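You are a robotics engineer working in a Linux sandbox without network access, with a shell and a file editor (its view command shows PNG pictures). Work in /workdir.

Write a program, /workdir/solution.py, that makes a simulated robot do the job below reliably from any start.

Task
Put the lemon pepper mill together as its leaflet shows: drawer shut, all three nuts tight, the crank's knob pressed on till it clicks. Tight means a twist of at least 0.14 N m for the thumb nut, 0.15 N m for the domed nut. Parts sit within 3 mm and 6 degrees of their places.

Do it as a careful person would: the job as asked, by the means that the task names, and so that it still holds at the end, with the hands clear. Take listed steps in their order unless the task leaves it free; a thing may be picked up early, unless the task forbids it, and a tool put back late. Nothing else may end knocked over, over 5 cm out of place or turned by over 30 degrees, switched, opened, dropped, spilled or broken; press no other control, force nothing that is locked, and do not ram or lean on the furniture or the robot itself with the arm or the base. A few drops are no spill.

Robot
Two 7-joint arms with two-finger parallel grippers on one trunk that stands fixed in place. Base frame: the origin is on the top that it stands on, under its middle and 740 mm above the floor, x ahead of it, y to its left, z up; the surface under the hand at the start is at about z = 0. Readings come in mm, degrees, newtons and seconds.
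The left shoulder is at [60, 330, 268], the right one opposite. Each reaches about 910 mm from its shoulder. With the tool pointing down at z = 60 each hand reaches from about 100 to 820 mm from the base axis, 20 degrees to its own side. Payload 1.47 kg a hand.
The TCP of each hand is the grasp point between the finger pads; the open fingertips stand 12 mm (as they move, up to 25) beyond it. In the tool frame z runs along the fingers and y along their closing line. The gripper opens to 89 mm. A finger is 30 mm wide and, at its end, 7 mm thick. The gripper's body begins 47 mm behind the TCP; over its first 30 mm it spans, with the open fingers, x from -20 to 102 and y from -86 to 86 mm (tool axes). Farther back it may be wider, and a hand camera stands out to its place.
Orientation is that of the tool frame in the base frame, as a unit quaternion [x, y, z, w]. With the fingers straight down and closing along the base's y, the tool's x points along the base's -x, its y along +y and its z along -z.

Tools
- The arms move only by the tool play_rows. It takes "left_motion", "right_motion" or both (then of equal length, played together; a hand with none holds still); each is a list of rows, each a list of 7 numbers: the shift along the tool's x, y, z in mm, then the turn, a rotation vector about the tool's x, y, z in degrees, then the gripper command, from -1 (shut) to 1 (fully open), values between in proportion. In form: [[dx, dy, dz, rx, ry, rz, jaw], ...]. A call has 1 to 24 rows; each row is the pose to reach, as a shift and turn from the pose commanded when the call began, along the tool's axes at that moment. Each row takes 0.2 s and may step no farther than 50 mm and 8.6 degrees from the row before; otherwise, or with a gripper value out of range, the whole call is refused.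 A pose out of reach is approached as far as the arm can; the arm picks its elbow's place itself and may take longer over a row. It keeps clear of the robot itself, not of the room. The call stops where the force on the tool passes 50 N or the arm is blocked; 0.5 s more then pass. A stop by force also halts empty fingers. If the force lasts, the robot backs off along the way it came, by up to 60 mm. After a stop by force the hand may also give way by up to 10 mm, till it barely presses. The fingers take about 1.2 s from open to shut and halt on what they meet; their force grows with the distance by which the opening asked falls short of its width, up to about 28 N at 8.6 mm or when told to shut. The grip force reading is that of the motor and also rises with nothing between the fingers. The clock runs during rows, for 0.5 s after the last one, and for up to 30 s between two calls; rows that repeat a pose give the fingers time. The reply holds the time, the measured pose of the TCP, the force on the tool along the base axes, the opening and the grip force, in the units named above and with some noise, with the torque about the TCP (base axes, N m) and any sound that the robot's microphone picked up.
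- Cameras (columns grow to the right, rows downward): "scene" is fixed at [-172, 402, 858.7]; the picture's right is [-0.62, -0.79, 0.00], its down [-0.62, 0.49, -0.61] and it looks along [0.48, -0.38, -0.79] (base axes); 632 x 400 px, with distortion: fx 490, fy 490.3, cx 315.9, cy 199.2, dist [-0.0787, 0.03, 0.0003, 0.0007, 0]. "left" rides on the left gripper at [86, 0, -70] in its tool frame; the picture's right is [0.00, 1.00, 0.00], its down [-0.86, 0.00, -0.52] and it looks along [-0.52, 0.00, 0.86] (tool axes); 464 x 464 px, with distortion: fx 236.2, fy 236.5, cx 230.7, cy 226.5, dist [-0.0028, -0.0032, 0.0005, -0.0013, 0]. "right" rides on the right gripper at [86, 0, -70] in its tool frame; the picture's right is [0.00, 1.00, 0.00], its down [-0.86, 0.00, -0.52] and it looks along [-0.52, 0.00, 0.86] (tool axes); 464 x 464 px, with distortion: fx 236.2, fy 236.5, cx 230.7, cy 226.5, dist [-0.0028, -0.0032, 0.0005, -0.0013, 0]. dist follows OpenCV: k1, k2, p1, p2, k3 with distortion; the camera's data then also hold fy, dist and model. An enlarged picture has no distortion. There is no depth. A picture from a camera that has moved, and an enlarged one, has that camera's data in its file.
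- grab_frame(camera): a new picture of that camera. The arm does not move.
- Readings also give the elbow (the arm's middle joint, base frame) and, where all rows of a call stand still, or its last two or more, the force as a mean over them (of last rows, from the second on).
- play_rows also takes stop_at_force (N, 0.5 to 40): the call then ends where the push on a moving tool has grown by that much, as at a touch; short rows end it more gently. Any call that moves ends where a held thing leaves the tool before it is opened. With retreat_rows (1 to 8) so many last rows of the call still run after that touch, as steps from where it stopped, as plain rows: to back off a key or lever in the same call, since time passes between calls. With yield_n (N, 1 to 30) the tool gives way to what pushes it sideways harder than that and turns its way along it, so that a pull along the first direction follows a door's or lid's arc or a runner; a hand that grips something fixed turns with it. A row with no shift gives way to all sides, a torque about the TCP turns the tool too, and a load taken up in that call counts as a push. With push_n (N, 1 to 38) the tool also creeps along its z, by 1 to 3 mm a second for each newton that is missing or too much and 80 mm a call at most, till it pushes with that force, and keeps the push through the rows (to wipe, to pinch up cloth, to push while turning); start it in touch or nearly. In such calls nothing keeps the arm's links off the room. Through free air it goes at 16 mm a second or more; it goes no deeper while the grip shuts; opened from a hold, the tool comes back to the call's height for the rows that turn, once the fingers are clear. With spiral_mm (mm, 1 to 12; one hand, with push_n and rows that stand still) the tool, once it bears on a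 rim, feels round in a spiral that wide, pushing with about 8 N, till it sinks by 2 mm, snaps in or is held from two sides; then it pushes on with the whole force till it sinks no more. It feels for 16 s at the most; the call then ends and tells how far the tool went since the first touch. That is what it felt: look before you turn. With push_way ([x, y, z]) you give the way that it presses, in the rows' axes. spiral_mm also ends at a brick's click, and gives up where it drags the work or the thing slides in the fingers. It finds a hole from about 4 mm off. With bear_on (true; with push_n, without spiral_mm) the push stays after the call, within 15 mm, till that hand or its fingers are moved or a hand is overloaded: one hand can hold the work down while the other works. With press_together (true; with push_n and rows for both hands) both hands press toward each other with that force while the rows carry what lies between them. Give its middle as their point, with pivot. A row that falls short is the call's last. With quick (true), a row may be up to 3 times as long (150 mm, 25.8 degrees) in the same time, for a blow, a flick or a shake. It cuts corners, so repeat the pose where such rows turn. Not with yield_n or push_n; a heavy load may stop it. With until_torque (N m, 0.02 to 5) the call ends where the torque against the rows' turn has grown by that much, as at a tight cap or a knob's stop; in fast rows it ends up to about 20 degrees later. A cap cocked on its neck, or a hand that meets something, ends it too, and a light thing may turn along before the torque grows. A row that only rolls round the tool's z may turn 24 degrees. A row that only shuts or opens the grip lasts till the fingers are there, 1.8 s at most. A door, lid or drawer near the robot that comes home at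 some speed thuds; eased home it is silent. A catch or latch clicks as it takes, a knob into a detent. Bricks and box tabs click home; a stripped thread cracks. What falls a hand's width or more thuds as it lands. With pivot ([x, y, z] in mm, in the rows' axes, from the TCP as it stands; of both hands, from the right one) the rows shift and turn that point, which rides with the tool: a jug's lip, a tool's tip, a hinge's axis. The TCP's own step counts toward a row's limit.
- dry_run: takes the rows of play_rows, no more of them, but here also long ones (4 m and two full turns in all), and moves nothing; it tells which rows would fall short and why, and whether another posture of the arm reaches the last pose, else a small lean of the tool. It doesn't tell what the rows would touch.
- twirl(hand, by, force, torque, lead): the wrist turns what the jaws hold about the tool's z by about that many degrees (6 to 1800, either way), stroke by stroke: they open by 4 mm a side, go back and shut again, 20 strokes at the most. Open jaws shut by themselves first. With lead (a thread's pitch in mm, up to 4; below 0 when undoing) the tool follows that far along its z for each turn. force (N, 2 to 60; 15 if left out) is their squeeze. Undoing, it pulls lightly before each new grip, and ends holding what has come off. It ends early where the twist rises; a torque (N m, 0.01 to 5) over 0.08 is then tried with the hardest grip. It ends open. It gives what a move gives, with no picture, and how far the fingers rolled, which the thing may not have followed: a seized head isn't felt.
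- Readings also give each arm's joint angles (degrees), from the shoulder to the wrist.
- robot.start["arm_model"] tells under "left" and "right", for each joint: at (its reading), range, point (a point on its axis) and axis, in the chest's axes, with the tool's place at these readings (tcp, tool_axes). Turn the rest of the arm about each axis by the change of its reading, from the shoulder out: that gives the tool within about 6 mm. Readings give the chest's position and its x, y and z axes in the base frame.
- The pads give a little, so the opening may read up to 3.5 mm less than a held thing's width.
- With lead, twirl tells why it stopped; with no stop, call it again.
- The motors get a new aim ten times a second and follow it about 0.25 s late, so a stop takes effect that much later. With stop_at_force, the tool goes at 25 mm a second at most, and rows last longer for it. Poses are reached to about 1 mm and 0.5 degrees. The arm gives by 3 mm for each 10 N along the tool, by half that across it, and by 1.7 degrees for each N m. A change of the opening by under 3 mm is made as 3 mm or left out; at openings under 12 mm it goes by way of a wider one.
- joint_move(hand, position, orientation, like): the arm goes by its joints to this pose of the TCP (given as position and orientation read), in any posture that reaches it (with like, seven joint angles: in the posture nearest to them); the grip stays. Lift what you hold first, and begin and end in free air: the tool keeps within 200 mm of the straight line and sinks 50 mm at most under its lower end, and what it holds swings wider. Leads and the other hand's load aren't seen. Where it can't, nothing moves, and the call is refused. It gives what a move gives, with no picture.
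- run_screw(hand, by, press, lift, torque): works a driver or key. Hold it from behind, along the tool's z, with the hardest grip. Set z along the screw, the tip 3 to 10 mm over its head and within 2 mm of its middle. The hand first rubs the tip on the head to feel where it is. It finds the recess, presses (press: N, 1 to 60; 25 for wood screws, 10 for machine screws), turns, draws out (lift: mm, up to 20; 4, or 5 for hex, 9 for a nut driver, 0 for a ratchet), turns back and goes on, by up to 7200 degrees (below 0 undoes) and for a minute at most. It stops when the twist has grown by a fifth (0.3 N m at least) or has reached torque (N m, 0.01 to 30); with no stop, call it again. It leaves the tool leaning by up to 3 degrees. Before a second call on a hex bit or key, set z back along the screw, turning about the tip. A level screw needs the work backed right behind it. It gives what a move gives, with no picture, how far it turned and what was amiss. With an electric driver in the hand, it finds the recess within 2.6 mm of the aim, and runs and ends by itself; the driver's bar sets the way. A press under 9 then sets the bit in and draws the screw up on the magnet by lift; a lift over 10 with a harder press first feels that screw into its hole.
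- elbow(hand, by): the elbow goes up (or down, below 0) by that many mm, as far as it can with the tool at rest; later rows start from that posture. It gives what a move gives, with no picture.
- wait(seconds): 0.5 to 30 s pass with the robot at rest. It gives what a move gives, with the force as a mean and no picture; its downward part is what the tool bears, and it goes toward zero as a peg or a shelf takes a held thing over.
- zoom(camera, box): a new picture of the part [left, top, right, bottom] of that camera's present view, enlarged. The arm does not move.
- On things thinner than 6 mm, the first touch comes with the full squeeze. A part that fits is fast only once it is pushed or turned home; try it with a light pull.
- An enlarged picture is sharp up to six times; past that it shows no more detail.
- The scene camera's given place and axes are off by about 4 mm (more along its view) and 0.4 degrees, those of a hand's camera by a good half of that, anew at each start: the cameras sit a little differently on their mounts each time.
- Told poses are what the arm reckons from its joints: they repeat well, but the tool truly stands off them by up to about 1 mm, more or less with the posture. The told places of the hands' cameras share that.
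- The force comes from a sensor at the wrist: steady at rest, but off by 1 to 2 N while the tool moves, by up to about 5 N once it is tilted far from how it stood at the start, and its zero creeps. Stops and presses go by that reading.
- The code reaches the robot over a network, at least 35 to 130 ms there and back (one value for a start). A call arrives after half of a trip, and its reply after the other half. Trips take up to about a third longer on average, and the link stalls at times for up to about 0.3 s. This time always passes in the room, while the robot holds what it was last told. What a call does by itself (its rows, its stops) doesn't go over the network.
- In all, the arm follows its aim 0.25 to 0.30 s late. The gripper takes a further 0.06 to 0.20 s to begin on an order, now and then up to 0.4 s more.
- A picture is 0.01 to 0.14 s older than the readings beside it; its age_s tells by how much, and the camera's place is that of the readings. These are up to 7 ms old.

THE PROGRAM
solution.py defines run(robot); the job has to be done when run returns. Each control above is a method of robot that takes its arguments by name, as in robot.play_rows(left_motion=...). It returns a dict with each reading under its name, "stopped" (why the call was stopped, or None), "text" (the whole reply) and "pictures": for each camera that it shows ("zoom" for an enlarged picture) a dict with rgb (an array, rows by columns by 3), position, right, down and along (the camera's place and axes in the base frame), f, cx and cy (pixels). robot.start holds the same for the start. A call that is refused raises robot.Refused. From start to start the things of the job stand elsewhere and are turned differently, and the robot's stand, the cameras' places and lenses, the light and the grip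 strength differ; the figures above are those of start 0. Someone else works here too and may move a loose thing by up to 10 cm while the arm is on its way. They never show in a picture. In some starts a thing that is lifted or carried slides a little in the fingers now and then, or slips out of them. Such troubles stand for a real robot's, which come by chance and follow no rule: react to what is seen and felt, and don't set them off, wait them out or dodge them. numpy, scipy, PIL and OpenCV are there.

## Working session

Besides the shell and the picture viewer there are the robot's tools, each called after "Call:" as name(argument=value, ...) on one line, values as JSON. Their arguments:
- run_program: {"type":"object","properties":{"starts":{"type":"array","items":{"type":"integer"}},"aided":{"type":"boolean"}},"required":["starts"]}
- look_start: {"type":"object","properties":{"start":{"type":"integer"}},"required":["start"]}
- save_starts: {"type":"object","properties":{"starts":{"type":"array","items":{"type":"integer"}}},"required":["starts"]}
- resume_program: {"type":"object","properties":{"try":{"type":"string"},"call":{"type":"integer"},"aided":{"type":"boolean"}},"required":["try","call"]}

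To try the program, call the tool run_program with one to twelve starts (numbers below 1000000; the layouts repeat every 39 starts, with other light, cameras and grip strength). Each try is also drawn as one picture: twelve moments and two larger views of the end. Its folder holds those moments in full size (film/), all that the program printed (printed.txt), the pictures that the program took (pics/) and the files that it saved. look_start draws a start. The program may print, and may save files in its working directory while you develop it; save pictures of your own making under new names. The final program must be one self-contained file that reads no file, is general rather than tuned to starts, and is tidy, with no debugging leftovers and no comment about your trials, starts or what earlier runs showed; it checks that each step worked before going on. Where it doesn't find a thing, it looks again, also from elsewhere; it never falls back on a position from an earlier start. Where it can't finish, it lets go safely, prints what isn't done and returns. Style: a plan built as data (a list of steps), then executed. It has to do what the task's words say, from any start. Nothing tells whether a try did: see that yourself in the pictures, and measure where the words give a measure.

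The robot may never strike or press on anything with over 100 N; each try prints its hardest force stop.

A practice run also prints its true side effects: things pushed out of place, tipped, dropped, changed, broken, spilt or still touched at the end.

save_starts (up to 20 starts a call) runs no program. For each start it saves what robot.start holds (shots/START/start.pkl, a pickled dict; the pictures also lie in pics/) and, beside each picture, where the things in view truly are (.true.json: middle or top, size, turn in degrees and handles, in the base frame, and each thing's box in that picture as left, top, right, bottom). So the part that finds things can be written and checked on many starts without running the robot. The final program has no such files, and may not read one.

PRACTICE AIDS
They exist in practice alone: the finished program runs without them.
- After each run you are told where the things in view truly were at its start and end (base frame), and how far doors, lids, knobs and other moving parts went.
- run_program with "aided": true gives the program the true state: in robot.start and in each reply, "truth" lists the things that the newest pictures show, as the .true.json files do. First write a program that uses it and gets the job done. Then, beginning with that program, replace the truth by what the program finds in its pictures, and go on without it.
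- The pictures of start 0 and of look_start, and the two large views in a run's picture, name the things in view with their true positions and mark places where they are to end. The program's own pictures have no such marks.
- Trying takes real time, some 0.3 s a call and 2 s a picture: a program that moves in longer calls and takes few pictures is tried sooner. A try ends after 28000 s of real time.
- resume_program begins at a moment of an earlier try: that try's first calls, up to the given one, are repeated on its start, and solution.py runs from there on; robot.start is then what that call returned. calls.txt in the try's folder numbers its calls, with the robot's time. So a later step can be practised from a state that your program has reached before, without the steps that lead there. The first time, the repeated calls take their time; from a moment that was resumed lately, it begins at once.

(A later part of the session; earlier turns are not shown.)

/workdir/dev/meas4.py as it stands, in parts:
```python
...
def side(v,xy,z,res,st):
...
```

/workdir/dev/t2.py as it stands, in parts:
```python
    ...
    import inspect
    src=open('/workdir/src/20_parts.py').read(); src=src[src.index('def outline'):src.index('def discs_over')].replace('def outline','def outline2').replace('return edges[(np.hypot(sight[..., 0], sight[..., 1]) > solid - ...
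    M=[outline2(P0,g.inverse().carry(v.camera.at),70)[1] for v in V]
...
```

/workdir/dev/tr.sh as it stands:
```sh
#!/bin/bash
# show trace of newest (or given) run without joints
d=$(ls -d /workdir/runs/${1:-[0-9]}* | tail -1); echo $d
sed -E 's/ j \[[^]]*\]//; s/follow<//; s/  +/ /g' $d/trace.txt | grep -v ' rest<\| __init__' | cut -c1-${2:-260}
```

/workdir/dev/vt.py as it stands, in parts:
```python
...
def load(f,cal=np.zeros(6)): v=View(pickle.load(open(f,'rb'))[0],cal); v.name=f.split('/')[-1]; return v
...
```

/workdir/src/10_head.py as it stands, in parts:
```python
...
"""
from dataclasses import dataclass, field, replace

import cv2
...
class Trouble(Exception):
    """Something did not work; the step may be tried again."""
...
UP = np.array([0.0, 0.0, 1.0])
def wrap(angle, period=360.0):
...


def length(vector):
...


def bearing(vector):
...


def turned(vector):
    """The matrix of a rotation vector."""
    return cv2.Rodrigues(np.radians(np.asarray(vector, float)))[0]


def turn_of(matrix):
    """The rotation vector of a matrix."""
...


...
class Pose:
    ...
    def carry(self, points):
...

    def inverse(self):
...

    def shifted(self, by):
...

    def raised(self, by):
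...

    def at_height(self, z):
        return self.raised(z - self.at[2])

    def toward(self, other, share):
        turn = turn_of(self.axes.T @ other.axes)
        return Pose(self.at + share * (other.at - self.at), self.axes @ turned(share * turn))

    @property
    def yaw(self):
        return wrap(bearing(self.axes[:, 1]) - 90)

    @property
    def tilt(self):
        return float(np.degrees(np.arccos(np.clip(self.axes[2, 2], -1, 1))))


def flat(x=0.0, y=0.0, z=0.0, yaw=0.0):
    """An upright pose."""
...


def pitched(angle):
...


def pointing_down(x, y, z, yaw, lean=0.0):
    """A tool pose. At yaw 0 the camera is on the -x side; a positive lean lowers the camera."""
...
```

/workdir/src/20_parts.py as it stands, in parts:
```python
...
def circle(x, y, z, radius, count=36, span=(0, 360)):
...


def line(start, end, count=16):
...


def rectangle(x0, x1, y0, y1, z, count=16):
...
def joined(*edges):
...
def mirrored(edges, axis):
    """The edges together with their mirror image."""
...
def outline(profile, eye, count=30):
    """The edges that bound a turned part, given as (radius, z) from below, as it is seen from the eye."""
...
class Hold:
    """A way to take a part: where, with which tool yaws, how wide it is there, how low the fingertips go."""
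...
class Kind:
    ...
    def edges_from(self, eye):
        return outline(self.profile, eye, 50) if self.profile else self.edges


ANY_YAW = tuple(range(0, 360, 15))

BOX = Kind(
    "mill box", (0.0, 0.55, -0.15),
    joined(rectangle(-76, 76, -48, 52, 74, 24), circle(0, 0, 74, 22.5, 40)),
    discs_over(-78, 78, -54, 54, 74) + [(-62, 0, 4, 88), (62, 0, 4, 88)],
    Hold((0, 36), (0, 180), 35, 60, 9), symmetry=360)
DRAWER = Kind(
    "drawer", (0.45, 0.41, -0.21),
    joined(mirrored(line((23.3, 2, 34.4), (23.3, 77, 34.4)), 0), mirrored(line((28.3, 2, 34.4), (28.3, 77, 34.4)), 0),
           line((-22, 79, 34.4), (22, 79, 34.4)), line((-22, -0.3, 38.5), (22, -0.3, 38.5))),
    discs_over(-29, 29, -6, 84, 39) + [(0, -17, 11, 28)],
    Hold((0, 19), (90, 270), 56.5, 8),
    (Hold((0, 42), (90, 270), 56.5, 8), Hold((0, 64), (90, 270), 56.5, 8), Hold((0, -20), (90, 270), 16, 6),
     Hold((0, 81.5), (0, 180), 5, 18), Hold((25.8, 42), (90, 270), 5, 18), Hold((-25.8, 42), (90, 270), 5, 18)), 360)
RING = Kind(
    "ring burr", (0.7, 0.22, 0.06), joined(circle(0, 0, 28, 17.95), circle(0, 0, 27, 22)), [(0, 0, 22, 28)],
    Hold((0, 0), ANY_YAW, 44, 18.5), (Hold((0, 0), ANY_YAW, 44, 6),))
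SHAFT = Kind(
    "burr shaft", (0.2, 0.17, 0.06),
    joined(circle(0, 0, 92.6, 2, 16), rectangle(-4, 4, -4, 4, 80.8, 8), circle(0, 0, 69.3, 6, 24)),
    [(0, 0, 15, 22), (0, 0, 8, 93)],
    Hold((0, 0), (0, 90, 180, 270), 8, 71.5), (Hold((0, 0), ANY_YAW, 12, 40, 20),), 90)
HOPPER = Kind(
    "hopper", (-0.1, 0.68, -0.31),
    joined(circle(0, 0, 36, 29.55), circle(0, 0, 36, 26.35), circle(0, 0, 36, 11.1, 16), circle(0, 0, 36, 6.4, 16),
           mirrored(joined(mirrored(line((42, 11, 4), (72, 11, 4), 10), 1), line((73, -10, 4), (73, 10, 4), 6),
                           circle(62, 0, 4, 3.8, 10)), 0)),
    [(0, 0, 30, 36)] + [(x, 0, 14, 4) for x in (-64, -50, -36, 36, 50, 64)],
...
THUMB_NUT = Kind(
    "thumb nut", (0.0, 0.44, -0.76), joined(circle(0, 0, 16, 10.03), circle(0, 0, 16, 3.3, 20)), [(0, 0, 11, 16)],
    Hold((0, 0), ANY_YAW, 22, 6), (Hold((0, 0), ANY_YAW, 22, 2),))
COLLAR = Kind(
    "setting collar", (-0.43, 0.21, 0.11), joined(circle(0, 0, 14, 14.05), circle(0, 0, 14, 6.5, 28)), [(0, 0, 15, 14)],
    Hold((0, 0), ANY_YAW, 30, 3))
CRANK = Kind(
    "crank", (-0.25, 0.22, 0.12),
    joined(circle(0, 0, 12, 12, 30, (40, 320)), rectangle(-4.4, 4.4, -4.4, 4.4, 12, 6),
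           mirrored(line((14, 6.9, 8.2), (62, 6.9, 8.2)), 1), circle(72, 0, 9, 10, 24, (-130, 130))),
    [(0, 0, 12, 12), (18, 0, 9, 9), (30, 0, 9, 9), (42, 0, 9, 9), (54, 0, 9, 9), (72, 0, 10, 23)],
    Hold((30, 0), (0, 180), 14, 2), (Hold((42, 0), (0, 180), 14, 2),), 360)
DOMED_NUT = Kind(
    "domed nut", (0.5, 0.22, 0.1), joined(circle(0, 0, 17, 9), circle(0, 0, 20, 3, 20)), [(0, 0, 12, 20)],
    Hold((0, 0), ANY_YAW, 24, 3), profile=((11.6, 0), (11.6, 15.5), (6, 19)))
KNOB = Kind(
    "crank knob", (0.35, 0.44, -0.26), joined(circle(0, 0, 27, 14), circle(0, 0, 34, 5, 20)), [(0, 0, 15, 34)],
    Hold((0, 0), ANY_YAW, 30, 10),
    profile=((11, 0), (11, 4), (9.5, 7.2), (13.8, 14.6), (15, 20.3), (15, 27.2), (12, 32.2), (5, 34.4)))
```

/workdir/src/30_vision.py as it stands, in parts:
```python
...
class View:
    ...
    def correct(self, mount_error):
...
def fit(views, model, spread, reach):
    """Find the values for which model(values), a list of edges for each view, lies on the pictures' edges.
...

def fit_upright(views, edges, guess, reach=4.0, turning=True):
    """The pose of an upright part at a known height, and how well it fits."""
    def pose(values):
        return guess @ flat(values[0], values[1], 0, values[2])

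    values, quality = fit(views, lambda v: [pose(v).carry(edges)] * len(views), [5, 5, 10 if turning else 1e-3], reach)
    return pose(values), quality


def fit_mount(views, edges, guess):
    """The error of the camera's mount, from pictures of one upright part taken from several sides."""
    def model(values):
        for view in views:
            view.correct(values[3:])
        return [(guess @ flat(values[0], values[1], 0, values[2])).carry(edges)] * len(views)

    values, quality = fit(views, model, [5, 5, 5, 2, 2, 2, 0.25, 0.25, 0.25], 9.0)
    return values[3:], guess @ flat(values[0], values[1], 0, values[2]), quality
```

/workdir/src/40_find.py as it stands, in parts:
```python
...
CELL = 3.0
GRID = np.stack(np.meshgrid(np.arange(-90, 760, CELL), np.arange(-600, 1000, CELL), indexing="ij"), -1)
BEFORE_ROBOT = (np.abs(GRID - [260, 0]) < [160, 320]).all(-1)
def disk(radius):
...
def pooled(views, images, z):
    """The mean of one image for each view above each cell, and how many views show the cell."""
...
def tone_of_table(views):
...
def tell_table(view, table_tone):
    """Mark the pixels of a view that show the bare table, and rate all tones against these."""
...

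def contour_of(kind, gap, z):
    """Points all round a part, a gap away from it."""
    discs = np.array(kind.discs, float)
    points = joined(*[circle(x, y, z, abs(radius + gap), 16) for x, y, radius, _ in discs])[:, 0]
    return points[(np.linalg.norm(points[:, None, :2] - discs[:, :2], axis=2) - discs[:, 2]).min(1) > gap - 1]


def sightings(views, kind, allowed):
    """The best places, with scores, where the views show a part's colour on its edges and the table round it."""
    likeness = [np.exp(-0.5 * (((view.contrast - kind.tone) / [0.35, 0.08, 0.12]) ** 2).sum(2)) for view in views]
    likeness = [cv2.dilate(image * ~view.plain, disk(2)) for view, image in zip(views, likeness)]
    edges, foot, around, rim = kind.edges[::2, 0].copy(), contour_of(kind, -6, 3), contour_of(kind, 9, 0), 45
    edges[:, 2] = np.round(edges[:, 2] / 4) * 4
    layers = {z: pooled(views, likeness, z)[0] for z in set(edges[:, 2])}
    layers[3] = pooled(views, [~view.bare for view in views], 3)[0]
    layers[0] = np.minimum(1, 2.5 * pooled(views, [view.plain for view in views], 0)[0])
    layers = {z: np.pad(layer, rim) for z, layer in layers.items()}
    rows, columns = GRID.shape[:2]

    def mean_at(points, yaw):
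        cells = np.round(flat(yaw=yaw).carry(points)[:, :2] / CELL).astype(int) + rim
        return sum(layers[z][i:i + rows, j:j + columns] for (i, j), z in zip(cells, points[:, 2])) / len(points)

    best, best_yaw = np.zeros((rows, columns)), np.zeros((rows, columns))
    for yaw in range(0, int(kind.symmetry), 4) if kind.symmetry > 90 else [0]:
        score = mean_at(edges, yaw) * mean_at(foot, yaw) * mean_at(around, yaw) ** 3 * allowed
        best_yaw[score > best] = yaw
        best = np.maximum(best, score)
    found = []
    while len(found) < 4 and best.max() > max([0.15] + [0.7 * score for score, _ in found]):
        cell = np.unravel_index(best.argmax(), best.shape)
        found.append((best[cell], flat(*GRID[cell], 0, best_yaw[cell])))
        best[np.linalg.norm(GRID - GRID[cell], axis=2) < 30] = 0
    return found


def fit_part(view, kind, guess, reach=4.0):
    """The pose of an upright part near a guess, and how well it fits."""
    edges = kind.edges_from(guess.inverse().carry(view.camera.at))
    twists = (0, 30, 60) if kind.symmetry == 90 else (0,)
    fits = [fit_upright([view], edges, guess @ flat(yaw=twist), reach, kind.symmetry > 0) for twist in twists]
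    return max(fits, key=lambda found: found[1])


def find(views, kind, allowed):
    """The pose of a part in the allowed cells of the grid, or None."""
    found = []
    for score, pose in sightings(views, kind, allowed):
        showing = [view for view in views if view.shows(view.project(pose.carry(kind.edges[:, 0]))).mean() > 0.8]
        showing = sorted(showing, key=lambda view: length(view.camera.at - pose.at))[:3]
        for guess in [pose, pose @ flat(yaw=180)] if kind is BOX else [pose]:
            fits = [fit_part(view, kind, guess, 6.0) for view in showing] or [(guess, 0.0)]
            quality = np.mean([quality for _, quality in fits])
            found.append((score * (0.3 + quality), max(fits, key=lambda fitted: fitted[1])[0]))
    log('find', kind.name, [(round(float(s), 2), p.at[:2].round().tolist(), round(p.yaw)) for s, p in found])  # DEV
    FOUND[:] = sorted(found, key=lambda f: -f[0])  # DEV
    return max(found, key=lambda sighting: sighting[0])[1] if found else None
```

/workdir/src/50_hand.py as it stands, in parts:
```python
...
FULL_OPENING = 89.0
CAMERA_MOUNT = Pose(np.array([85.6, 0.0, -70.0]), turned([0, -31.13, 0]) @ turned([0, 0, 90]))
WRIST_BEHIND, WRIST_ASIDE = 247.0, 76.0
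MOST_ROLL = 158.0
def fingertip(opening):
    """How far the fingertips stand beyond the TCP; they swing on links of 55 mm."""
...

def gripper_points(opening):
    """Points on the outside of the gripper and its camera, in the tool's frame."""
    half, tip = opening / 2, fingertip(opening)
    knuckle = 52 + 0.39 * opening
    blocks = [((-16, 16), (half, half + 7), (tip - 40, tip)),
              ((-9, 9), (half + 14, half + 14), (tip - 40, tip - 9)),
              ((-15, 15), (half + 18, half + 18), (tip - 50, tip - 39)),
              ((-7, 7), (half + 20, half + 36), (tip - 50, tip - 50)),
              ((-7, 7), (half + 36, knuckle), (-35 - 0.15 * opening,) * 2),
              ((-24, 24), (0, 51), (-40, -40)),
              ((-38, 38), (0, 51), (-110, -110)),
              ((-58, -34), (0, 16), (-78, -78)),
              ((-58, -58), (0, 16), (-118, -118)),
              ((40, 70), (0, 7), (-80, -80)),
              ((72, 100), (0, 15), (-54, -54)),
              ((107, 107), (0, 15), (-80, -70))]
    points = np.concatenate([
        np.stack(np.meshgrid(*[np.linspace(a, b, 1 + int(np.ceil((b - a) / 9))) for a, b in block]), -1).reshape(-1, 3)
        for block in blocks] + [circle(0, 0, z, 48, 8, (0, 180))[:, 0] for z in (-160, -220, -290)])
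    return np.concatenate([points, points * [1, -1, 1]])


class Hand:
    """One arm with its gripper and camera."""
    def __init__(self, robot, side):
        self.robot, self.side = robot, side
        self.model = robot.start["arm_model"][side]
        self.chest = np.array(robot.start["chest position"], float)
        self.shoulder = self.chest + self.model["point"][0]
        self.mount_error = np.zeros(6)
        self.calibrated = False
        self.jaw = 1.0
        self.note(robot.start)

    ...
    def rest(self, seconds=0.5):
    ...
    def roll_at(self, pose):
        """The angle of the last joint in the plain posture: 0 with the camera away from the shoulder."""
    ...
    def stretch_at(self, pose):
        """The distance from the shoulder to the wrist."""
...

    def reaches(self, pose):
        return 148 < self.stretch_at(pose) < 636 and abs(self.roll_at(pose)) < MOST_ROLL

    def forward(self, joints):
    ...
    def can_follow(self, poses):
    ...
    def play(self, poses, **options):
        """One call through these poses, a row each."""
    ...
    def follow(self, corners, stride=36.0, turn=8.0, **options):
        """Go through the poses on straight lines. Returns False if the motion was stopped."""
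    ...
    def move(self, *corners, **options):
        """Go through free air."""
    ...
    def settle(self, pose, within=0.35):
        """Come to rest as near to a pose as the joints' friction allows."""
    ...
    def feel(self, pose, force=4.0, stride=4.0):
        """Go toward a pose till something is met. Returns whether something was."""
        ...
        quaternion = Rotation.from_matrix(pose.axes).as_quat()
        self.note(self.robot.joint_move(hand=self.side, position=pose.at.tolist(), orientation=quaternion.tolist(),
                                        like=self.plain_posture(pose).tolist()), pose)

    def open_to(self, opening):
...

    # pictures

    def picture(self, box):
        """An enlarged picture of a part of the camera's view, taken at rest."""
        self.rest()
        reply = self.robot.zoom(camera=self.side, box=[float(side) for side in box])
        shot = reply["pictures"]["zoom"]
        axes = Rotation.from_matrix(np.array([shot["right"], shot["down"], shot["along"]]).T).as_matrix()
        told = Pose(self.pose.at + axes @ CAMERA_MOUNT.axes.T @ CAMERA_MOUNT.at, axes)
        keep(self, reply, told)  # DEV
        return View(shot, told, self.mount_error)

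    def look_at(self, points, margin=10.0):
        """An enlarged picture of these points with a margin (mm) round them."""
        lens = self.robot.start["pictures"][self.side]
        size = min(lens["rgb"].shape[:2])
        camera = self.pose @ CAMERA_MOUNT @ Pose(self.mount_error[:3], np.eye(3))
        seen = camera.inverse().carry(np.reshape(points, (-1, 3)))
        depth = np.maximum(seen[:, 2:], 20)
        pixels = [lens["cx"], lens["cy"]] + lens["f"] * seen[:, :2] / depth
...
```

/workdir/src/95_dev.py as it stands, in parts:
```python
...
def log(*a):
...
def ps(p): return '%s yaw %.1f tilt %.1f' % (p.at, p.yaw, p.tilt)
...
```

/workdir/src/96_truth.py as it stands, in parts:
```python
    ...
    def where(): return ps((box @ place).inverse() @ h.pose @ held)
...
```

View /workdir/dev/m.png

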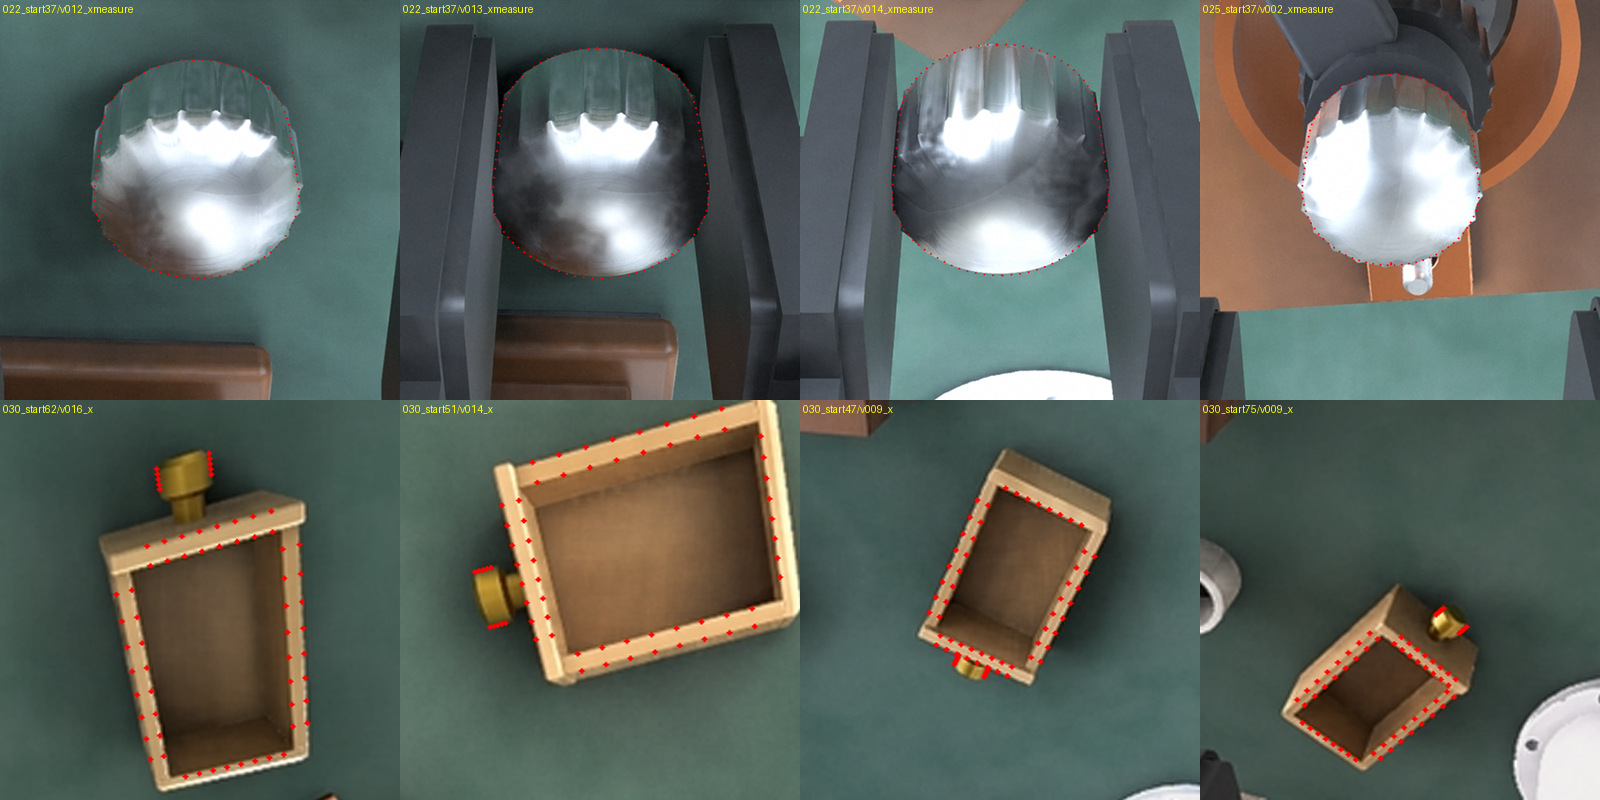

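```bash
cd /workdir && dev/tr.sh 029 200 | grep -v "mill box" | tail -48 | sed 's/yaw/y/g' | cut -c1-170
```

```text
## TRUE burr shaft [290. 42. 56.] 21.0 tilt 3 [56.0, 150.0] {}
## TRUE crank [291.46 39.68 117. ] -69.0 tilt 6 [117.0, 150.0] {}
## TRUE crank knob [317. -29. 125.] -90.0 tilt 6 [125.0, 162.0] {}
t: 857.6 l [318.8 -30.9 152.6] y 104.8 F [-2.2 3.6 20.1] T [-0.08 0.04 0.05] w 28.8 
## 26 [ 3.83 3.65 -28.47] y -0.3 tilt 0.8
## TRUE burr shaft [290. 42. 56.] 21.0 tilt 3 [56.0, 150.0] {}
## TRUE crank [290.89 39.45 117. ] -68.0 tilt 6 [117.0, 150.0] {}
## TRUE crank knob [318. -28. 125.] -90.0 tilt 6 [125.0, 162.0] {}
t: 858.8 l rest [318.8 -30.9 152.6] y 104.8 F [-2. 3.4 20.2] T [-0.07 0.07 0.05] w 28.8 
PIC v005_x
t: 859.9 l follow [318.4 -30.9 152.7] y 104.7 F [-0.7 3.1 16.9] T [-0.11 -0.04 -0.02] w 28.8 
## [ 3.77 3.29 -28.37] y -0.4 tilt 0.8
## TRUE burr shaft [290. 42. 56.] 21.0 tilt 3 [56.0, 150.0] {}
## TRUE crank [291.46 39.68 117. ] -69.0 tilt 6 [117.0, 150.0] {}
## TRUE crank knob [318. -29. 126.] -90.0 tilt 6 [126.0, 163.0] {}
t: 861.0 l follow [318.3 -30.7 153. ] y 104.7 F [-0.7 0.8 12.9] T [-0.12 -0.05 0.01] w 28.8 
## [ 3.58 3.09 -28.07] y -0.4 tilt 0.7
## TRUE burr shaft [290. 42. 56.] 21.0 tilt 3 [56.0, 150.0] {}
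## TRUE crank [291.46 39.68 118. ] -69.0 tilt 6 [118.0, 150.0] {}
## TRUE crank knob [318. -28. 126.] -90.0 tilt 6 [126.0, 163.0] {}
t: 862.1 l follow [318. -30.5 153.6] y 104.7 F [ 0.7 -1.1 8.9] T [-0.18 -0.04 -0.01] w 28.8 
## [ 3.39 2.69 -27.47] y -0.4 tilt 0.6
## TRUE burr shaft [290. 42. 56.] 21.0 tilt 3 [56.0, 150.0] {}
## TRUE crank [290.46 39.68 118. ] -69.0 tilt 5 [118.0, 150.0] {}
## TRUE crank knob [317. -28. 127.] -90.0 tilt 5 [127.0, 163.0] {}
t: 863.2 l follow [317.6 -30.3 154. ] y 104.7 F [ 1.2 -2.2 6.7] T [-0.17 -0.12 -0.03] w 28.3 
## [ 3.18 2.39 -27.07] y -0.4 tilt 0.7
## TRUE burr shaft [290. 42. 56.] 21.0 tilt 3 [56.0, 150.0] {}
## TRUE crank [290.46 39.68 119. ] -69.0 tilt 5 [119.0, 150.0] {}
## TRUE crank knob [317. -28. 127.] -90.0 tilt 5 [127.0, 163.0] {}
t: 864.4 l follow [317.2 -30. 154.3] y 104.7 F [ 0.7 -2.4 3.5] T [-0.2 -0.11 0.01] w 28.3 
## [ 2.84 1.93 -26.77] y -0.4 tilt 0.6
## TRUE burr shaft [290. 42. 56.] 21.0 tilt 3 [56.0, 150.0] {}
## TRUE crank [290.46 40.68 119. ] -69.0 tilt 5 [119.0, 150.0] {}
## TRUE crank knob [317. -28. 128.] -90.0 tilt 5 [128.0, 164.0] {}
t: 865.5 l follow [316.7 -29.8 155. ] y 104.7 F [ 1. -2.1 2.3] T [-0.14 -0.18 -0.03] w 28.3 
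## [ 2.58 1.48 -26.07] y -0.4 tilt 0.6
## TRUE burr shaft [289. 42. 56.] 21.0 tilt 2 [56.0, 150.0] {}
## TRUE crank [289.46 40.68 120. ] -69.0 tilt 4 [120.0, 150.0] {}
## TRUE crank knob [316. -28. 128.] -90.0 tilt 4 [128.0, 164.0] {}
t: 866.8 l open_to [315.8 -27.9 153.2] y 105.1 F [-0.5 0.5 -0.3] T [-0.06 -0.08 0.01] w 42.3 
t: 868.0 l move [313.1 -25.1 191.9] y 105.2 F [-0.3 0.7 -0.2] T [-0.09 -0.05 0.01] w 42.3 
## TRUE burr shaft [290. 42. 56.] 21.0 tilt 3 [56.0, 150.0] {}
## TRUE crank [290.46 40.68 120. ] -69.0 tilt 4 [120.0, 150.0] {}
## TRUE domed nut [290. 40. 137.] 155.0 tilt 3 [137.0, 159.0] {}
## TRUE crank knob [316. -28. 129.] -90.0 tilt 4 [129.0, 165.0] {}
t: 869.1 l rest [313. -25.1 191.6] y 105.2 F [-0.4 0.8 -0.5] T [-0.11 -0.06 0.01] w 42.3 
PIC v006_x
```

```bash
cd /workdir && python3 - <<'E'
def sub(p,a,b,n=1):
    s=open(p).read(); assert a in s,(p,a); open(p,'w').write(s.replace(a,b) if n==0 else s.replace(a,b,n))
p='src/10_head.py'
sub(p,'from dataclasses import dataclass, field, replace\n','from dataclasses import dataclass, replace\nfrom functools import cache\nfrom itertools import product\n')
sub(p,'''def turned(vector):''','''def heading(angle):
    return np.array([np.cos(np.radians(angle)), np.sin(np.radians(angle)), 0.0])


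def turned(vector):''')
sub(p,'''    @property
    def tilt(self):
        return float(np.degrees(np.arccos(np.clip(self.axes[2, 2], -1, 1))))
''','''    @property
    def dip(self):
        """How far the x axis points below the level."""
        return float(np.degrees(np.arcsin(np.clip(-self.axes[2, 0], -1, 1))))
''')
sub('src/95_dev.py',"p.tilt)","np.degrees(np.arccos(min(1, abs(p.axes[2, 2])))))")
p='src/20_parts.py'
sub(p,'''        return outline(self.profile, eye, 50) if self.profile else self.edges
''','''        return outline(self.profile, eye, 50) if self.profile else self.edges

    @property
    def height(self):
        return max(disc[3] for disc in self.discs)

    def discs_at(self, pose):
        discs = np.array(self.discs, float)
        tops = pose.carry(discs[:, [0, 1, 3]])
        return np.column_stack([tops[:, :2], discs[:, 2], tops[:, 2]])

    @cache
    def contour(self, gap=0.0, z=0.0):
        """Points all round the part, a gap away from it."""
        discs = np.array(self.discs, float)
        points = joined(*[circle(x, y, z, abs(radius + gap), 16) for x, y, radius, _ in discs])[:, 0]
        return points[(np.linalg.norm(points[:, None, :2] - discs[:, :2], axis=2) - discs[:, 2]).min(1) > gap - 1]
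''')
sub(p,'''line((-22, -0.3, 38.5), (22, -0.3, 38.5))),''','''line((-22, -0.3, 38.5), (22, -0.3, 38.5)),
           line((-22, -6, 38.5), (22, -6, 38.5)), mirrored(line((8, -17, 20), (8, -25, 20), 8), 0)),''')
sub(p,''' Hold((0, -20), (90, 270), 16, 6),
     Hold((0, 81.5), (0, 180), 5, 18), Hold((25.8''',''' Hold((0, 81.5), (0, 180), 5, 18),
     Hold((25.8''')
sub(p,'rectangle(-4, 4, -4, 4, 80.8, 8), circle(0, 0, 69.3, 6, 24))','rectangle(-4, 4, -4, 4, 80.8, 8), circle(0, 0, 70, 5.5, 16))')
sub(p,'circle(0, 0, 92.6, 2, 16)','circle(0, 0, 92.6, 2, 24)')
sub(p,'''joined(circle(0, 0, 17, 9), circle(0, 0, 20, 3, 20)), [(0, 0, 12, 20)],
    Hold((0, 0), ANY_YAW, 24, 3), profile=((11.6, 0), (11.6, 15.5), (6, 19)))''','''joined(circle(0, 0, 17, 9), circle(0, 0, 20, 3, 20)), [(0, 0, 12, 20)],
    Hold((0, 0), ANY_YAW, 24, 3), profile=((8.5, 0), (11.45, 3.4), (11.55, 15), (9.5, 17.3), (5, 19.3)))''')
p='src/30_vision.py'
s=open(p).read(); i=s.index('def fit_upright'); j=s.index('def fit_mount')
s=s[:i]+'''def fit_pose(views, edges, guess, spread, reach):
    """The pose of a part near a guess, and how well it fits. Edges are given for each view.

    The spread tells how far off the guess may be along and about the part's own axes.
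    """
    free = np.flatnonzero(spread)

    def pose(values):
        change = np.zeros(6)
        change[free] = values
        return guess @ Pose(change[:3], turned(change[3:]))

    values, quality = fit(views, lambda trial: list(map(pose(trial).carry, edges)), np.array(spread)[free], reach)
    return pose(values), quality


def fit_upright(view, kind, edges, guess, reach):
    """The pose of a part whose height is known, and how well it fits."""
    spread = (5, 5, 0, 0, 0, 10 if kind.symmetry else 0)
    twists = (0, -30, 30) if kind.symmetry == 90 else (0,)
    return max((fit_pose([view], [edges], guess @ flat(yaw=twist), spread, reach) for twist in twists),
               key=lambda fitted: fitted[1])


'''+s[j:]
open(p,'w').write(s)
p='src/40_find.py'
s=open(p).read()
i=s.index('def contour_of'); j=s.index('def sightings'); s=s[:i]+s[j:]
i=s.index('def fit_part'); j=s.index('def find('); s=s[:i]+s[j:]
s=s.replace('contour_of(kind, -6, 3), contour_of(kind, 9, 0)','kind.contour(-6, 3), kind.contour(9, 0)')
s=s.replace('''            fits = [fit_part(view, kind, guess, 6.0) for view in showing] or [(guess, 0.0)]
''','''            fits = [fit_upright(view, kind, kind.edges_from(guess.inverse().carry(view.camera.at)), guess, 6.0)
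                    for view in showing] or [(guess, 0.0)]
''')
s=s.replace('np.arange(-90, 760, CELL)','np.arange(-60, 780, CELL)')
s+='''

def cells_near(discs, distance):
    """The cells of the grid within a distance of any of the discs."""
    cells = np.zeros(GRID.shape[:2], np.uint8)
    for x, y, radius, _ in discs:
        row, column = np.round(([x, y] - GRID[0, 0]) / CELL)
        cv2.circle(cells, (int(column), int(row)), int(round((radius + distance) / CELL)), 1, -1)
    return cells > 0


def opened(cells, width):
    """The cells without what is narrower than a width."""
    square = np.ones((int(width / CELL) | 1,) * 2, np.uint8)
    return cv2.morphologyEx(cells.astype(np.uint8), cv2.MORPH_OPEN, square, borderValue=0) > 0


def map_table(views, known):
    """The cells in which there is table, and discs for all that stands on it besides the known discs.

    Wide things are leaflets that lean back; smaller ones are taken to be as high as a jar.
    """
    share, count = pooled(views, [~view.bare for view in views], 8)
    bare = (count > 0.99) & (share < 0.85)
    on_table = np.broadcast_to(bare.sum(0) * CELL > 150, bare.shape)
    unknown = on_table & ~bare & ~cells_near(known, 20)
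    leaflets = opened(unknown & (GRID[..., 0] > 300), 150)
    tops = np.where(opened(unknown & (count > 0.99), 15), 95.0, 0.0)
    tops[cells_beside(leaflets)] = 0
    tops[leaflets] = np.minimum(270, 12 + 1.8 * CELL * leaflets.cumsum(0))[leaflets]
    spots, tops = GRID[::3, ::3], tops[::3, ::3]
    return on_table & (count > 0.99), np.column_stack([spots[tops > 0], np.full((tops > 0).sum(), 6.5), tops[tops > 0]])
'''.replace('cells_beside(leaflets)','cv2.dilate(leaflets.astype(np.uint8), disk(4)) > 0')
open(p,'w').write(s)

p='src/50_hand.py'
sub(p,'''def gripper_points(opening):''','''@cache
def gripper_points(opening):''')
sub(p,'''        self.mount_error = np.zeros(6)
        self.calibrated = False
        self.jaw = 1.0
''','''        self.outward = np.sign(self.shoulder[1])
        self.lens = robot.start["pictures"][side]
        self.mount_error = np.zeros(6)
        self.table_tone = None
        self.jaw = 1.0
        self.load, self.hold, self.held = None, None, None       # a part, its hold, its pose in the tool's frame
''')
sub(p,'''    def reaches(self, pose):
        return 148 < self.stretch_at(pose) < 636 and abs(self.roll_at(pose)) < MOST_ROLL
''','''    def reaches(self, *poses):
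        return all(148 < self.stretch_at(pose) < 636 and abs(self.roll_at(pose)) < MOST_ROLL for pose in poses)

    def strain_at(self, pose):
        """A cost for coming near to the limits of the arm."""
        stretch = self.stretch_at(pose)
        return (self.roll_at(pose) / 120) ** 2 + max(0, stretch - 600, 180 - stretch) / 10

    def around(self, swing, distance, z):
        """The tool pointing down at a bearing and distance from the shoulder, the camera on its far side."""
        return pointing_down(*(self.shoulder + distance * heading(swing))[:2], z, swing - 180)
''')
sub(p,'''        lens = self.robot.start["pictures"][self.side]
        size = min(lens["rgb"].shape[:2])
        camera = self.pose @ CAMERA_MOUNT @ Pose(self.mount_error[:3], np.eye(3))
        seen = camera.inverse().carry(np.reshape(points, (-1, 3)))''','''        lens = self.lens
        size = min(lens["rgb"].shape[:2])
        seen = self.camera.inverse().carry(np.reshape(points, (-1, 3)))''')
sub(p,'''    # pictures

''','''    # pictures

    @property
    def camera(self):
        return self.pose @ CAMERA_MOUNT @ Pose(self.mount_error[:3], np.eye(3))

    def hides(self, points):
        """Which of the points lie in the fingers or the body of the gripper."""
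        x, y, z = np.moveaxis(self.pose.inverse().carry(points), -1, 0)
        out, tip = np.abs(y) - self.opening / 2, fingertip(self.opening)
        return (np.abs(x) < 17) & (out > 1.5) & (out < 17 + (tip - z) / 3) & (z < tip + 1) | (np.abs(x) < 25) & (z < -39)

    def overview(self):
        """A picture of all that the camera sees before the fingers."""
        lens = self.lens
        half = 0.59 * lens["f"]
        return self.picture([lens["cx"] - half, 0, lens["cx"] + half, 2 * half])

''')
E
cat > src/60_bench.py <<'E'


# ---------------------------------------------------------------- room to move

TALL = 400.0
POST = [(0, 0, 52, 50), (50, 0, 32, 108), (0, 0, 32, 108), (-50, 0, 32, 108), (0, 0, 25, TALL)]


def gap(points, discs, most=40.0):
    """The least distance of the points from the discs, up to a limit; below zero inside them."""
    points = points[points[:, 2] < discs[:, 3].max(initial=0) + most]
    reach = discs[:, 2:3] + most
    discs = discs[((discs[:, :2] + reach > points[:, :2].min(0, initial=1e6))
                   & (discs[:, :2] - reach < points[:, :2].max(0, initial=-1e6))).all(1)]
    beside = np.hypot(points[:, :1] - discs[:, 0], points[:, 1:2] - discs[:, 1]) - discs[:, 2]
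    above = points[:, 2:] - discs[:, 3]
    return float(np.where((beside > 0) & (above > 0), np.hypot(beside, above), np.maximum(beside, above)).min(initial=most))


def rise_over(points, discs):
    """How far the points have to rise to pass well over the table and the discs."""
    discs = discs[discs[:, 3] < TALL]
    near = np.hypot(points[:, :1] - discs[:, 0], points[:, 1:2] - discs[:, 1]) < discs[:, 2] + 30
    return float((np.where(near, discs[:, 3], 0).max(1) - points[:, 2]).max() + 20)


@dataclass(frozen=True, eq=False)
class Grasp:
    """A hold with the tool's pose for it and the pose from which it is approached, in the part's frame."""
    hold: Hold
    tool: Pose
    above: Pose
    cost: float


@cache
def grasps_of(kind, for_fitting=False):
    holds = [kind.hold] if for_fitting else [*kind.other_holds, kind.hold]
    leans = [0] if for_fitting or kind is BOX else [0, 15, 30, -15, -30]
    grasps = []
    for (rank, hold), lean in product(enumerate(holds), leans):
        along, across = heading(lean)[:2]
        tips = max(hold.tips, 2 + 9 * abs(across))
        for yaw in hold.yaws:
            tool = pointing_down(*hold.at, tips, yaw, lean) @ flat(-6 * np.sign(lean), 0, -fingertip(hold.width))
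            grasps.append(Grasp(hold, tool, tool @ flat(z=(tips - kind.height - 14) / along), rank / 2 + abs(lean) / 10))
    return grasps


@dataclass(eq=False)
class Part:
    kind: Kind
    pose: Pose = None
    fitted: bool = False           # it is in the mill
    missed: bool = False           # it was not seen where it should be

    @property
    def discs(self):
        return self.kind.discs_at(self.pose)


# ---------------------------------------------------------------- the bench

SURVEY = {"right": [(-10, 310), (20, 450), (35, 300), (45, 500), (75, 290)],
          "left": [(100, 330), (60, 300), (55, 540), (28, 470), (15, 300), (-5, 440), (-25, 300), (-35, 470), (-68, 290)]}


class Bench:
    """What is known of the table, and the moves of the hands over it. One hand works while the other is parked."""

    def __init__(self, robot, parts):
        self.robot, self.parts = robot, parts
        self.box = self.part(BOX)
        self.hands = [Hand(robot, side) for side in SURVEY]
        self.hand = None
        self.robot_discs = np.array(POST + [(*hand.shoulder[:2], radius, top) for hand in self.hands
                                            for radius, top in ((68, 14), (52, TALL))], float)
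        self.clutter = np.zeros((0, 4))
        self.on_table = np.zeros(GRID.shape[:2], bool)
        self.kept_free = np.zeros((0, 3))
        self.helper = None
        self.surveys = 0

    def part(self, kind):
        return next(part for part in self.parts if part.kind is kind)

    def other(self, hand):
        return self.hands[hand is self.hands[0]]

    def loose_parts(self):
        return [part for part in self.parts if not part.fitted and part is not self.box]

    def obstacles(self, *without):
        discs = [part.discs for part in self.parts if part.pose and part not in without and part is not self.hand.load]
        if self.helper:
            points = self.helper.pose.carry(gripper_points(0))
            discs.append(np.insert(points, 2, 4.0, axis=1))
        return np.concatenate([self.robot_discs, self.clutter, *discs])

    def stands_on_table(self, points):
        cells = np.round((points[:, :2] - GRID[0, 0]) / CELL).astype(int)
        return (cells >= 0).all() and (cells < GRID.shape[:2]).all() and self.on_table[tuple(cells.T)].all()

    # moving through free air

    def route(self, goal):
        """Poses that lead the working hand round the robot and over all else to a goal."""
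        hand, start = self.hand, self.hand.aim
        if length(goal.at - start.at) < 8 and length(turn_of(start.axes.T @ goal.axes)) < 8:
            return [goal]
        wrists = [(pose.carry([0, 0, -WRIST_BEHIND]) - hand.shoulder)[:2] for pose in (start, goal)]
        first, last = (np.array([*wrist, pose.at[2], bearing(wrist), hand.roll_at(pose), pose.dip])
                       for wrist, pose in zip(wrists, (start, goal)))
        count = int(np.clip(np.abs((last - first) / [35, 35, 80, 8, 18, 10]).max(), 1, 18))
        poses = [start]
        for x, y, z, swing, roll, lean in np.linspace(first, last, count + 2)[1:-1]:
            wrist = hand.shoulder + max(230, np.hypot(x, y)) * heading(swing)
            for post in (np.zeros(3), self.other(hand).shoulder):
                if abs(wrist[1] - post[1]) < 170:
                    wrist[0] = max(wrist[0], post[0] + np.sqrt(170 ** 2 - (wrist[1] - post[1]) ** 2))
            pose = pointing_down(*wrist, bearing(wrist - hand.shoulder) - 180 - roll, lean) @ flat(z=WRIST_BEHIND)
            poses.append(pose.at_height(z))
        points, discs = gripper_points(round(hand.opening)), self.obstacles()
        if hand.load:
            points = np.concatenate([points, hand.held.carry(hand.load.kind.contour())])
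        heights = np.array([pose.at[2] + max(0, rise_over(pose.carry(points), discs)) for pose in poses])
        needs = np.pad([z * (z > pose.at[2]) for z, pose in zip(heights, poses)], 1)
        heights = np.max([heights, needs[:-2], needs[2:]], axis=0)
        heights = np.minimum(np.maximum.accumulate(heights), np.maximum.accumulate(heights[::-1])[::-1])
        return [pose.at_height(z) for pose, z in zip(poses, heights)] + [goal]

    def travel(self, goal, *then):
        """Go to a goal, if the arm can do that and go on from there. Returns whether it can."""
        route = self.route(goal)
        if not self.hand.can_follow(route + list(then)):
            return False
        self.hand.move(*route)
        return True

    def go_to_best(self, choices):
        """Travel to the cheapest choice (cost, hand, poses, ...) that an arm can follow, and return it."""
        choices = sorted(choices, key=lambda choice: choice[0] + 2 * (choice[1] is not self.hand))
        for hand in dict.fromkeys(choice[1] for choice in choices):
            self.use(hand)
            for choice in [choice for choice in choices if choice[1] is hand][:25]:
                if self.travel(*choice[2]):
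                    return choice
        return None

    def use(self, hand):
        """Park the working hand behind the robot and bring out this one."""
        if hand is self.hand:
            return
        if self.hand and self.hand is not self.helper:
            self.park(self.hand)
        self.hand = hand
        if hand is not self.helper:
            for swing, distance in ((80, 380), (20, 330)):
                hand.swing(hand.around(hand.outward * swing, distance, TALL))

    def park(self, hand):
        if hand is self.hand:
            hand.move(*self.route(hand.around(hand.outward * 20, 330, TALL)))
        for swing, distance in ((80, 380), (140, 450)):
            hand.swing(hand.around(hand.outward * swing, distance, TALL))

    def clear_the_view(self):
        for hand in self.hands:
            hand.move(hand.aim.at_height(TALL))
        for hand in self.hands:
            turn = hand.outward * max(0, 20 - hand.outward * bearing(hand.aim.at - hand.shoulder))
            pivot = flat(*hand.shoulder)
            hand.move(*[pivot @ flat(yaw=share * turn) @ pivot.inverse() @ hand.aim for share in np.linspace(0.2, 1, 5)])
        for hand in self.hands:
            self.park(hand)

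    def look_down_on(self, point, height):
        """Bring the camera of the working hand straight over a point."""
        hand, discs = self.hand, self.obstacles()
        poses = [pointing_down(*(point + height * UP), yaw) @ flat(*-CAMERA_MOUNT.at) for yaw in ANY_YAW]
        if not self.go_to_best([(hand.strain_at(pose) + length(pose.at - hand.aim.at) / 60, hand, [pose]) for pose in poses
                                if hand.reaches(pose) and gap(pose.carry(gripper_points(FULL_OPENING)), discs) > 15]):
            raise Trouble("the camera cannot be brought over the work")

    # looking

    def survey(self):
        """Pictures of the whole table from above, from other places each time."""
        shift, views = (0, 12, -8)[self.surveys % 3], {}
        self.surveys += 1
        for hand in self.hands:
            self.use(hand)
            hand.open_to(FULL_OPENING)
            views[hand] = [hand.overview() for swing, distance in SURVEY[hand.side]
                           if self.travel(hand.around(swing - hand.outward * shift, distance + 3 * shift, 350))]
            hand.table_tone = tone_of_table(views[hand])
            for view in views[hand]:
                tell_table(view, hand.table_tone)
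        return views

    def find(self, views, part, within=True):
        """Look for a part in the views wherever no other one is. Returns whether it was found."""
        others = [other.discs for other in self.parts if other.pose and not other.missed and other is not part
                  and not other.fitted]
        pose = find(views, part.kind, within & ~cells_near(np.concatenate([self.robot_discs[:1], *others]), 6))
        if pose and part is self.box and part.pose and abs(wrap(pose.yaw - part.pose.yaw)) > 90:
            pose = pose @ flat(0, 4, 0, 180)
        if pose:
            self.update(part, pose)
        return pose is not None

    def find_again(self, part):
        """Look for a part round its last place, and then everywhere."""
        hand = self.hand
        way = part.pose.at - hand.shoulder
        distance = np.clip(length(way[:2]), 330, 540)
        hand.open_to(FULL_OPENING)
        views = [hand.overview() for aside, farther in ((-100, 0), (100, 0), (0, -70))
                 if self.travel(hand.around(bearing(way) + np.degrees(aside / distance), distance + farther, 330))]
        for view in views:
            tell_table(view, hand.table_tone)
        if not (views and self.find(views, part, np.linalg.norm(GRID - part.pose.at[:2], axis=2) < 170)
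                or self.find(sum(self.survey().values(), []), part)):
            raise Trouble(f"the {part.kind.name} is nowhere to be seen")

    def update(self, part, pose):
        """Note a part's pose. What is in the mill goes with the box."""
        if part is self.box:
            for other in self.parts:
                if other.fitted:
                    other.pose = pose @ part.pose.inverse() @ other.pose
        part.pose, part.missed = pose, False

    def calibrate(self, hand):
        """Find how the camera sits on a hand from pictures of the box, if the hand can come over it."""
        box = self.box.pose
        poses = [pointing_down(*box.at[:2], z, bearing(box.at - hand.shoulder) - 180 - roll) @ flat(aside)
                 for roll, z, aside in ((-110, 160, 0), (-40, 230, -20), (30, 150, 30), (110, 190, -10))]
        if not hand.reaches(*poses):
            return
        self.use(hand)
        views = [hand.look_at(box.carry(BOX.edges)) for pose in poses if self.travel(pose)]
        fits = [fit_mount(views, BOX.edges, guess) for guess in (box, box @ flat(0, 4, 0, 180))] if len(views) > 2 else []
        error, pose, quality = max(fits, key=lambda fitted: fitted[2], default=(None, None, 0))
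        log('calibrated', hand.side, error, pose and ps(pose), [f[2] for f in fits])  # DEV
        if quality < 0.6:
            raise Trouble("the box is not clearly seen")
        hand.mount_error, self.box.pose = error, pose

    def edges_in_sight(self, part):
        """Those edges of a part that neither the hand nor another part hides from the camera."""
        hand, eye = self.hand, self.hand.camera.at
        if hand.load:
            hand.load.pose = hand.pose @ hand.held
        edges = part.kind.edges_from(part.pose.inverse().carry(eye))
        points = part.pose.carry(edges[:, :1])
        sight = points + np.linspace(0.015, 0.85, 60)[:, None] * (eye - points)
        hidden = hand.hides(sight).any(1)
        for other in self.parts:
            if other is not part and other.pose:
                x, y, z = np.moveaxis(other.pose.inverse().carry(sight), -1, 0)[..., None]
                middle_x, middle_y, radius, top = np.array(other.kind.discs).T
                hidden |= ((np.hypot(x - middle_x, y - middle_y) < radius + 1) & (z > -1) & (z < top)).any((1, 2))
        return edges[~hidden] if hidden.mean() < 0.8 else edges

    def sight(self, part, reach=5.0):
        """The pose of a part near its known one, from a close picture; None if it is not seen there."""
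        edges = self.edges_in_sight(part)
        view = self.hand.look_at(part.pose.carry(edges), 6 + reach)
        pose, quality = fit_upright(view, part.kind, edges, part.pose, reach)
        note_fit(view, part, edges, pose, quality)  # DEV
        return pose if quality > 0.45 else None

    def measure(self, part, reach=5.0):
        """Measure a part from close by. Returns how far off its known pose it is, at the most."""
        pose = self.sight(part, reach)
        if pose is None:
            part.missed = True
            raise Trouble(f"the {part.kind.name} is not where it was")
        points = part.kind.contour()
        moved = np.linalg.norm(pose.carry(points) - part.pose.carry(points), axis=1).max()
        self.update(part, pose)
        return moved

    # taking and putting down

    def ways_to_take(self, pose, offers, discs):
        """The choices among the offers (hand, grasp) for which there is room at a part's pose."""
        choices = []
        for hand, grasp in offers:
            tool, above, hold = pose @ grasp.tool, pose @ grasp.above, grasp.hold
            if hand.reaches(tool, above):
                room = gap(tool.carry(gripper_points(hold.width + hold.spare)), discs)
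                if room > 2.5:
                    choices.append((grasp.cost + hand.strain_at(tool) + 50 / room, hand, [above, tool], grasp))
        return choices

    def take(self, part, offers):
        """Pick a part up by one of the offers (hand, grasp). Returns False if none can be used."""
        for _ in range(4):
            choice = self.go_to_best(self.ways_to_take(part.pose, offers, self.obstacles(part)))
            if choice is None:
                return False
            _, hand, _, grasp = choice
            log('take', part.kind.name, hand.side, grasp.hold.at, 'lean %.0f' % grasp.tool.dip, 'cost %.1f' % choice[0])  # DEV
            hand.open_to(grasp.hold.width + grasp.hold.spare)
            if self.measure(part) < 4:
                break
        hand.move(part.pose @ grasp.above)
        if hand.feel((part.pose @ grasp.tool).raised(1.5), 5):
            part.missed = True
            raise Trouble(f"the fingers met something on their way to the {part.kind.name}")
        hand.settle(part.pose @ grasp.tool, 0.6)
        hand.open_to(0)
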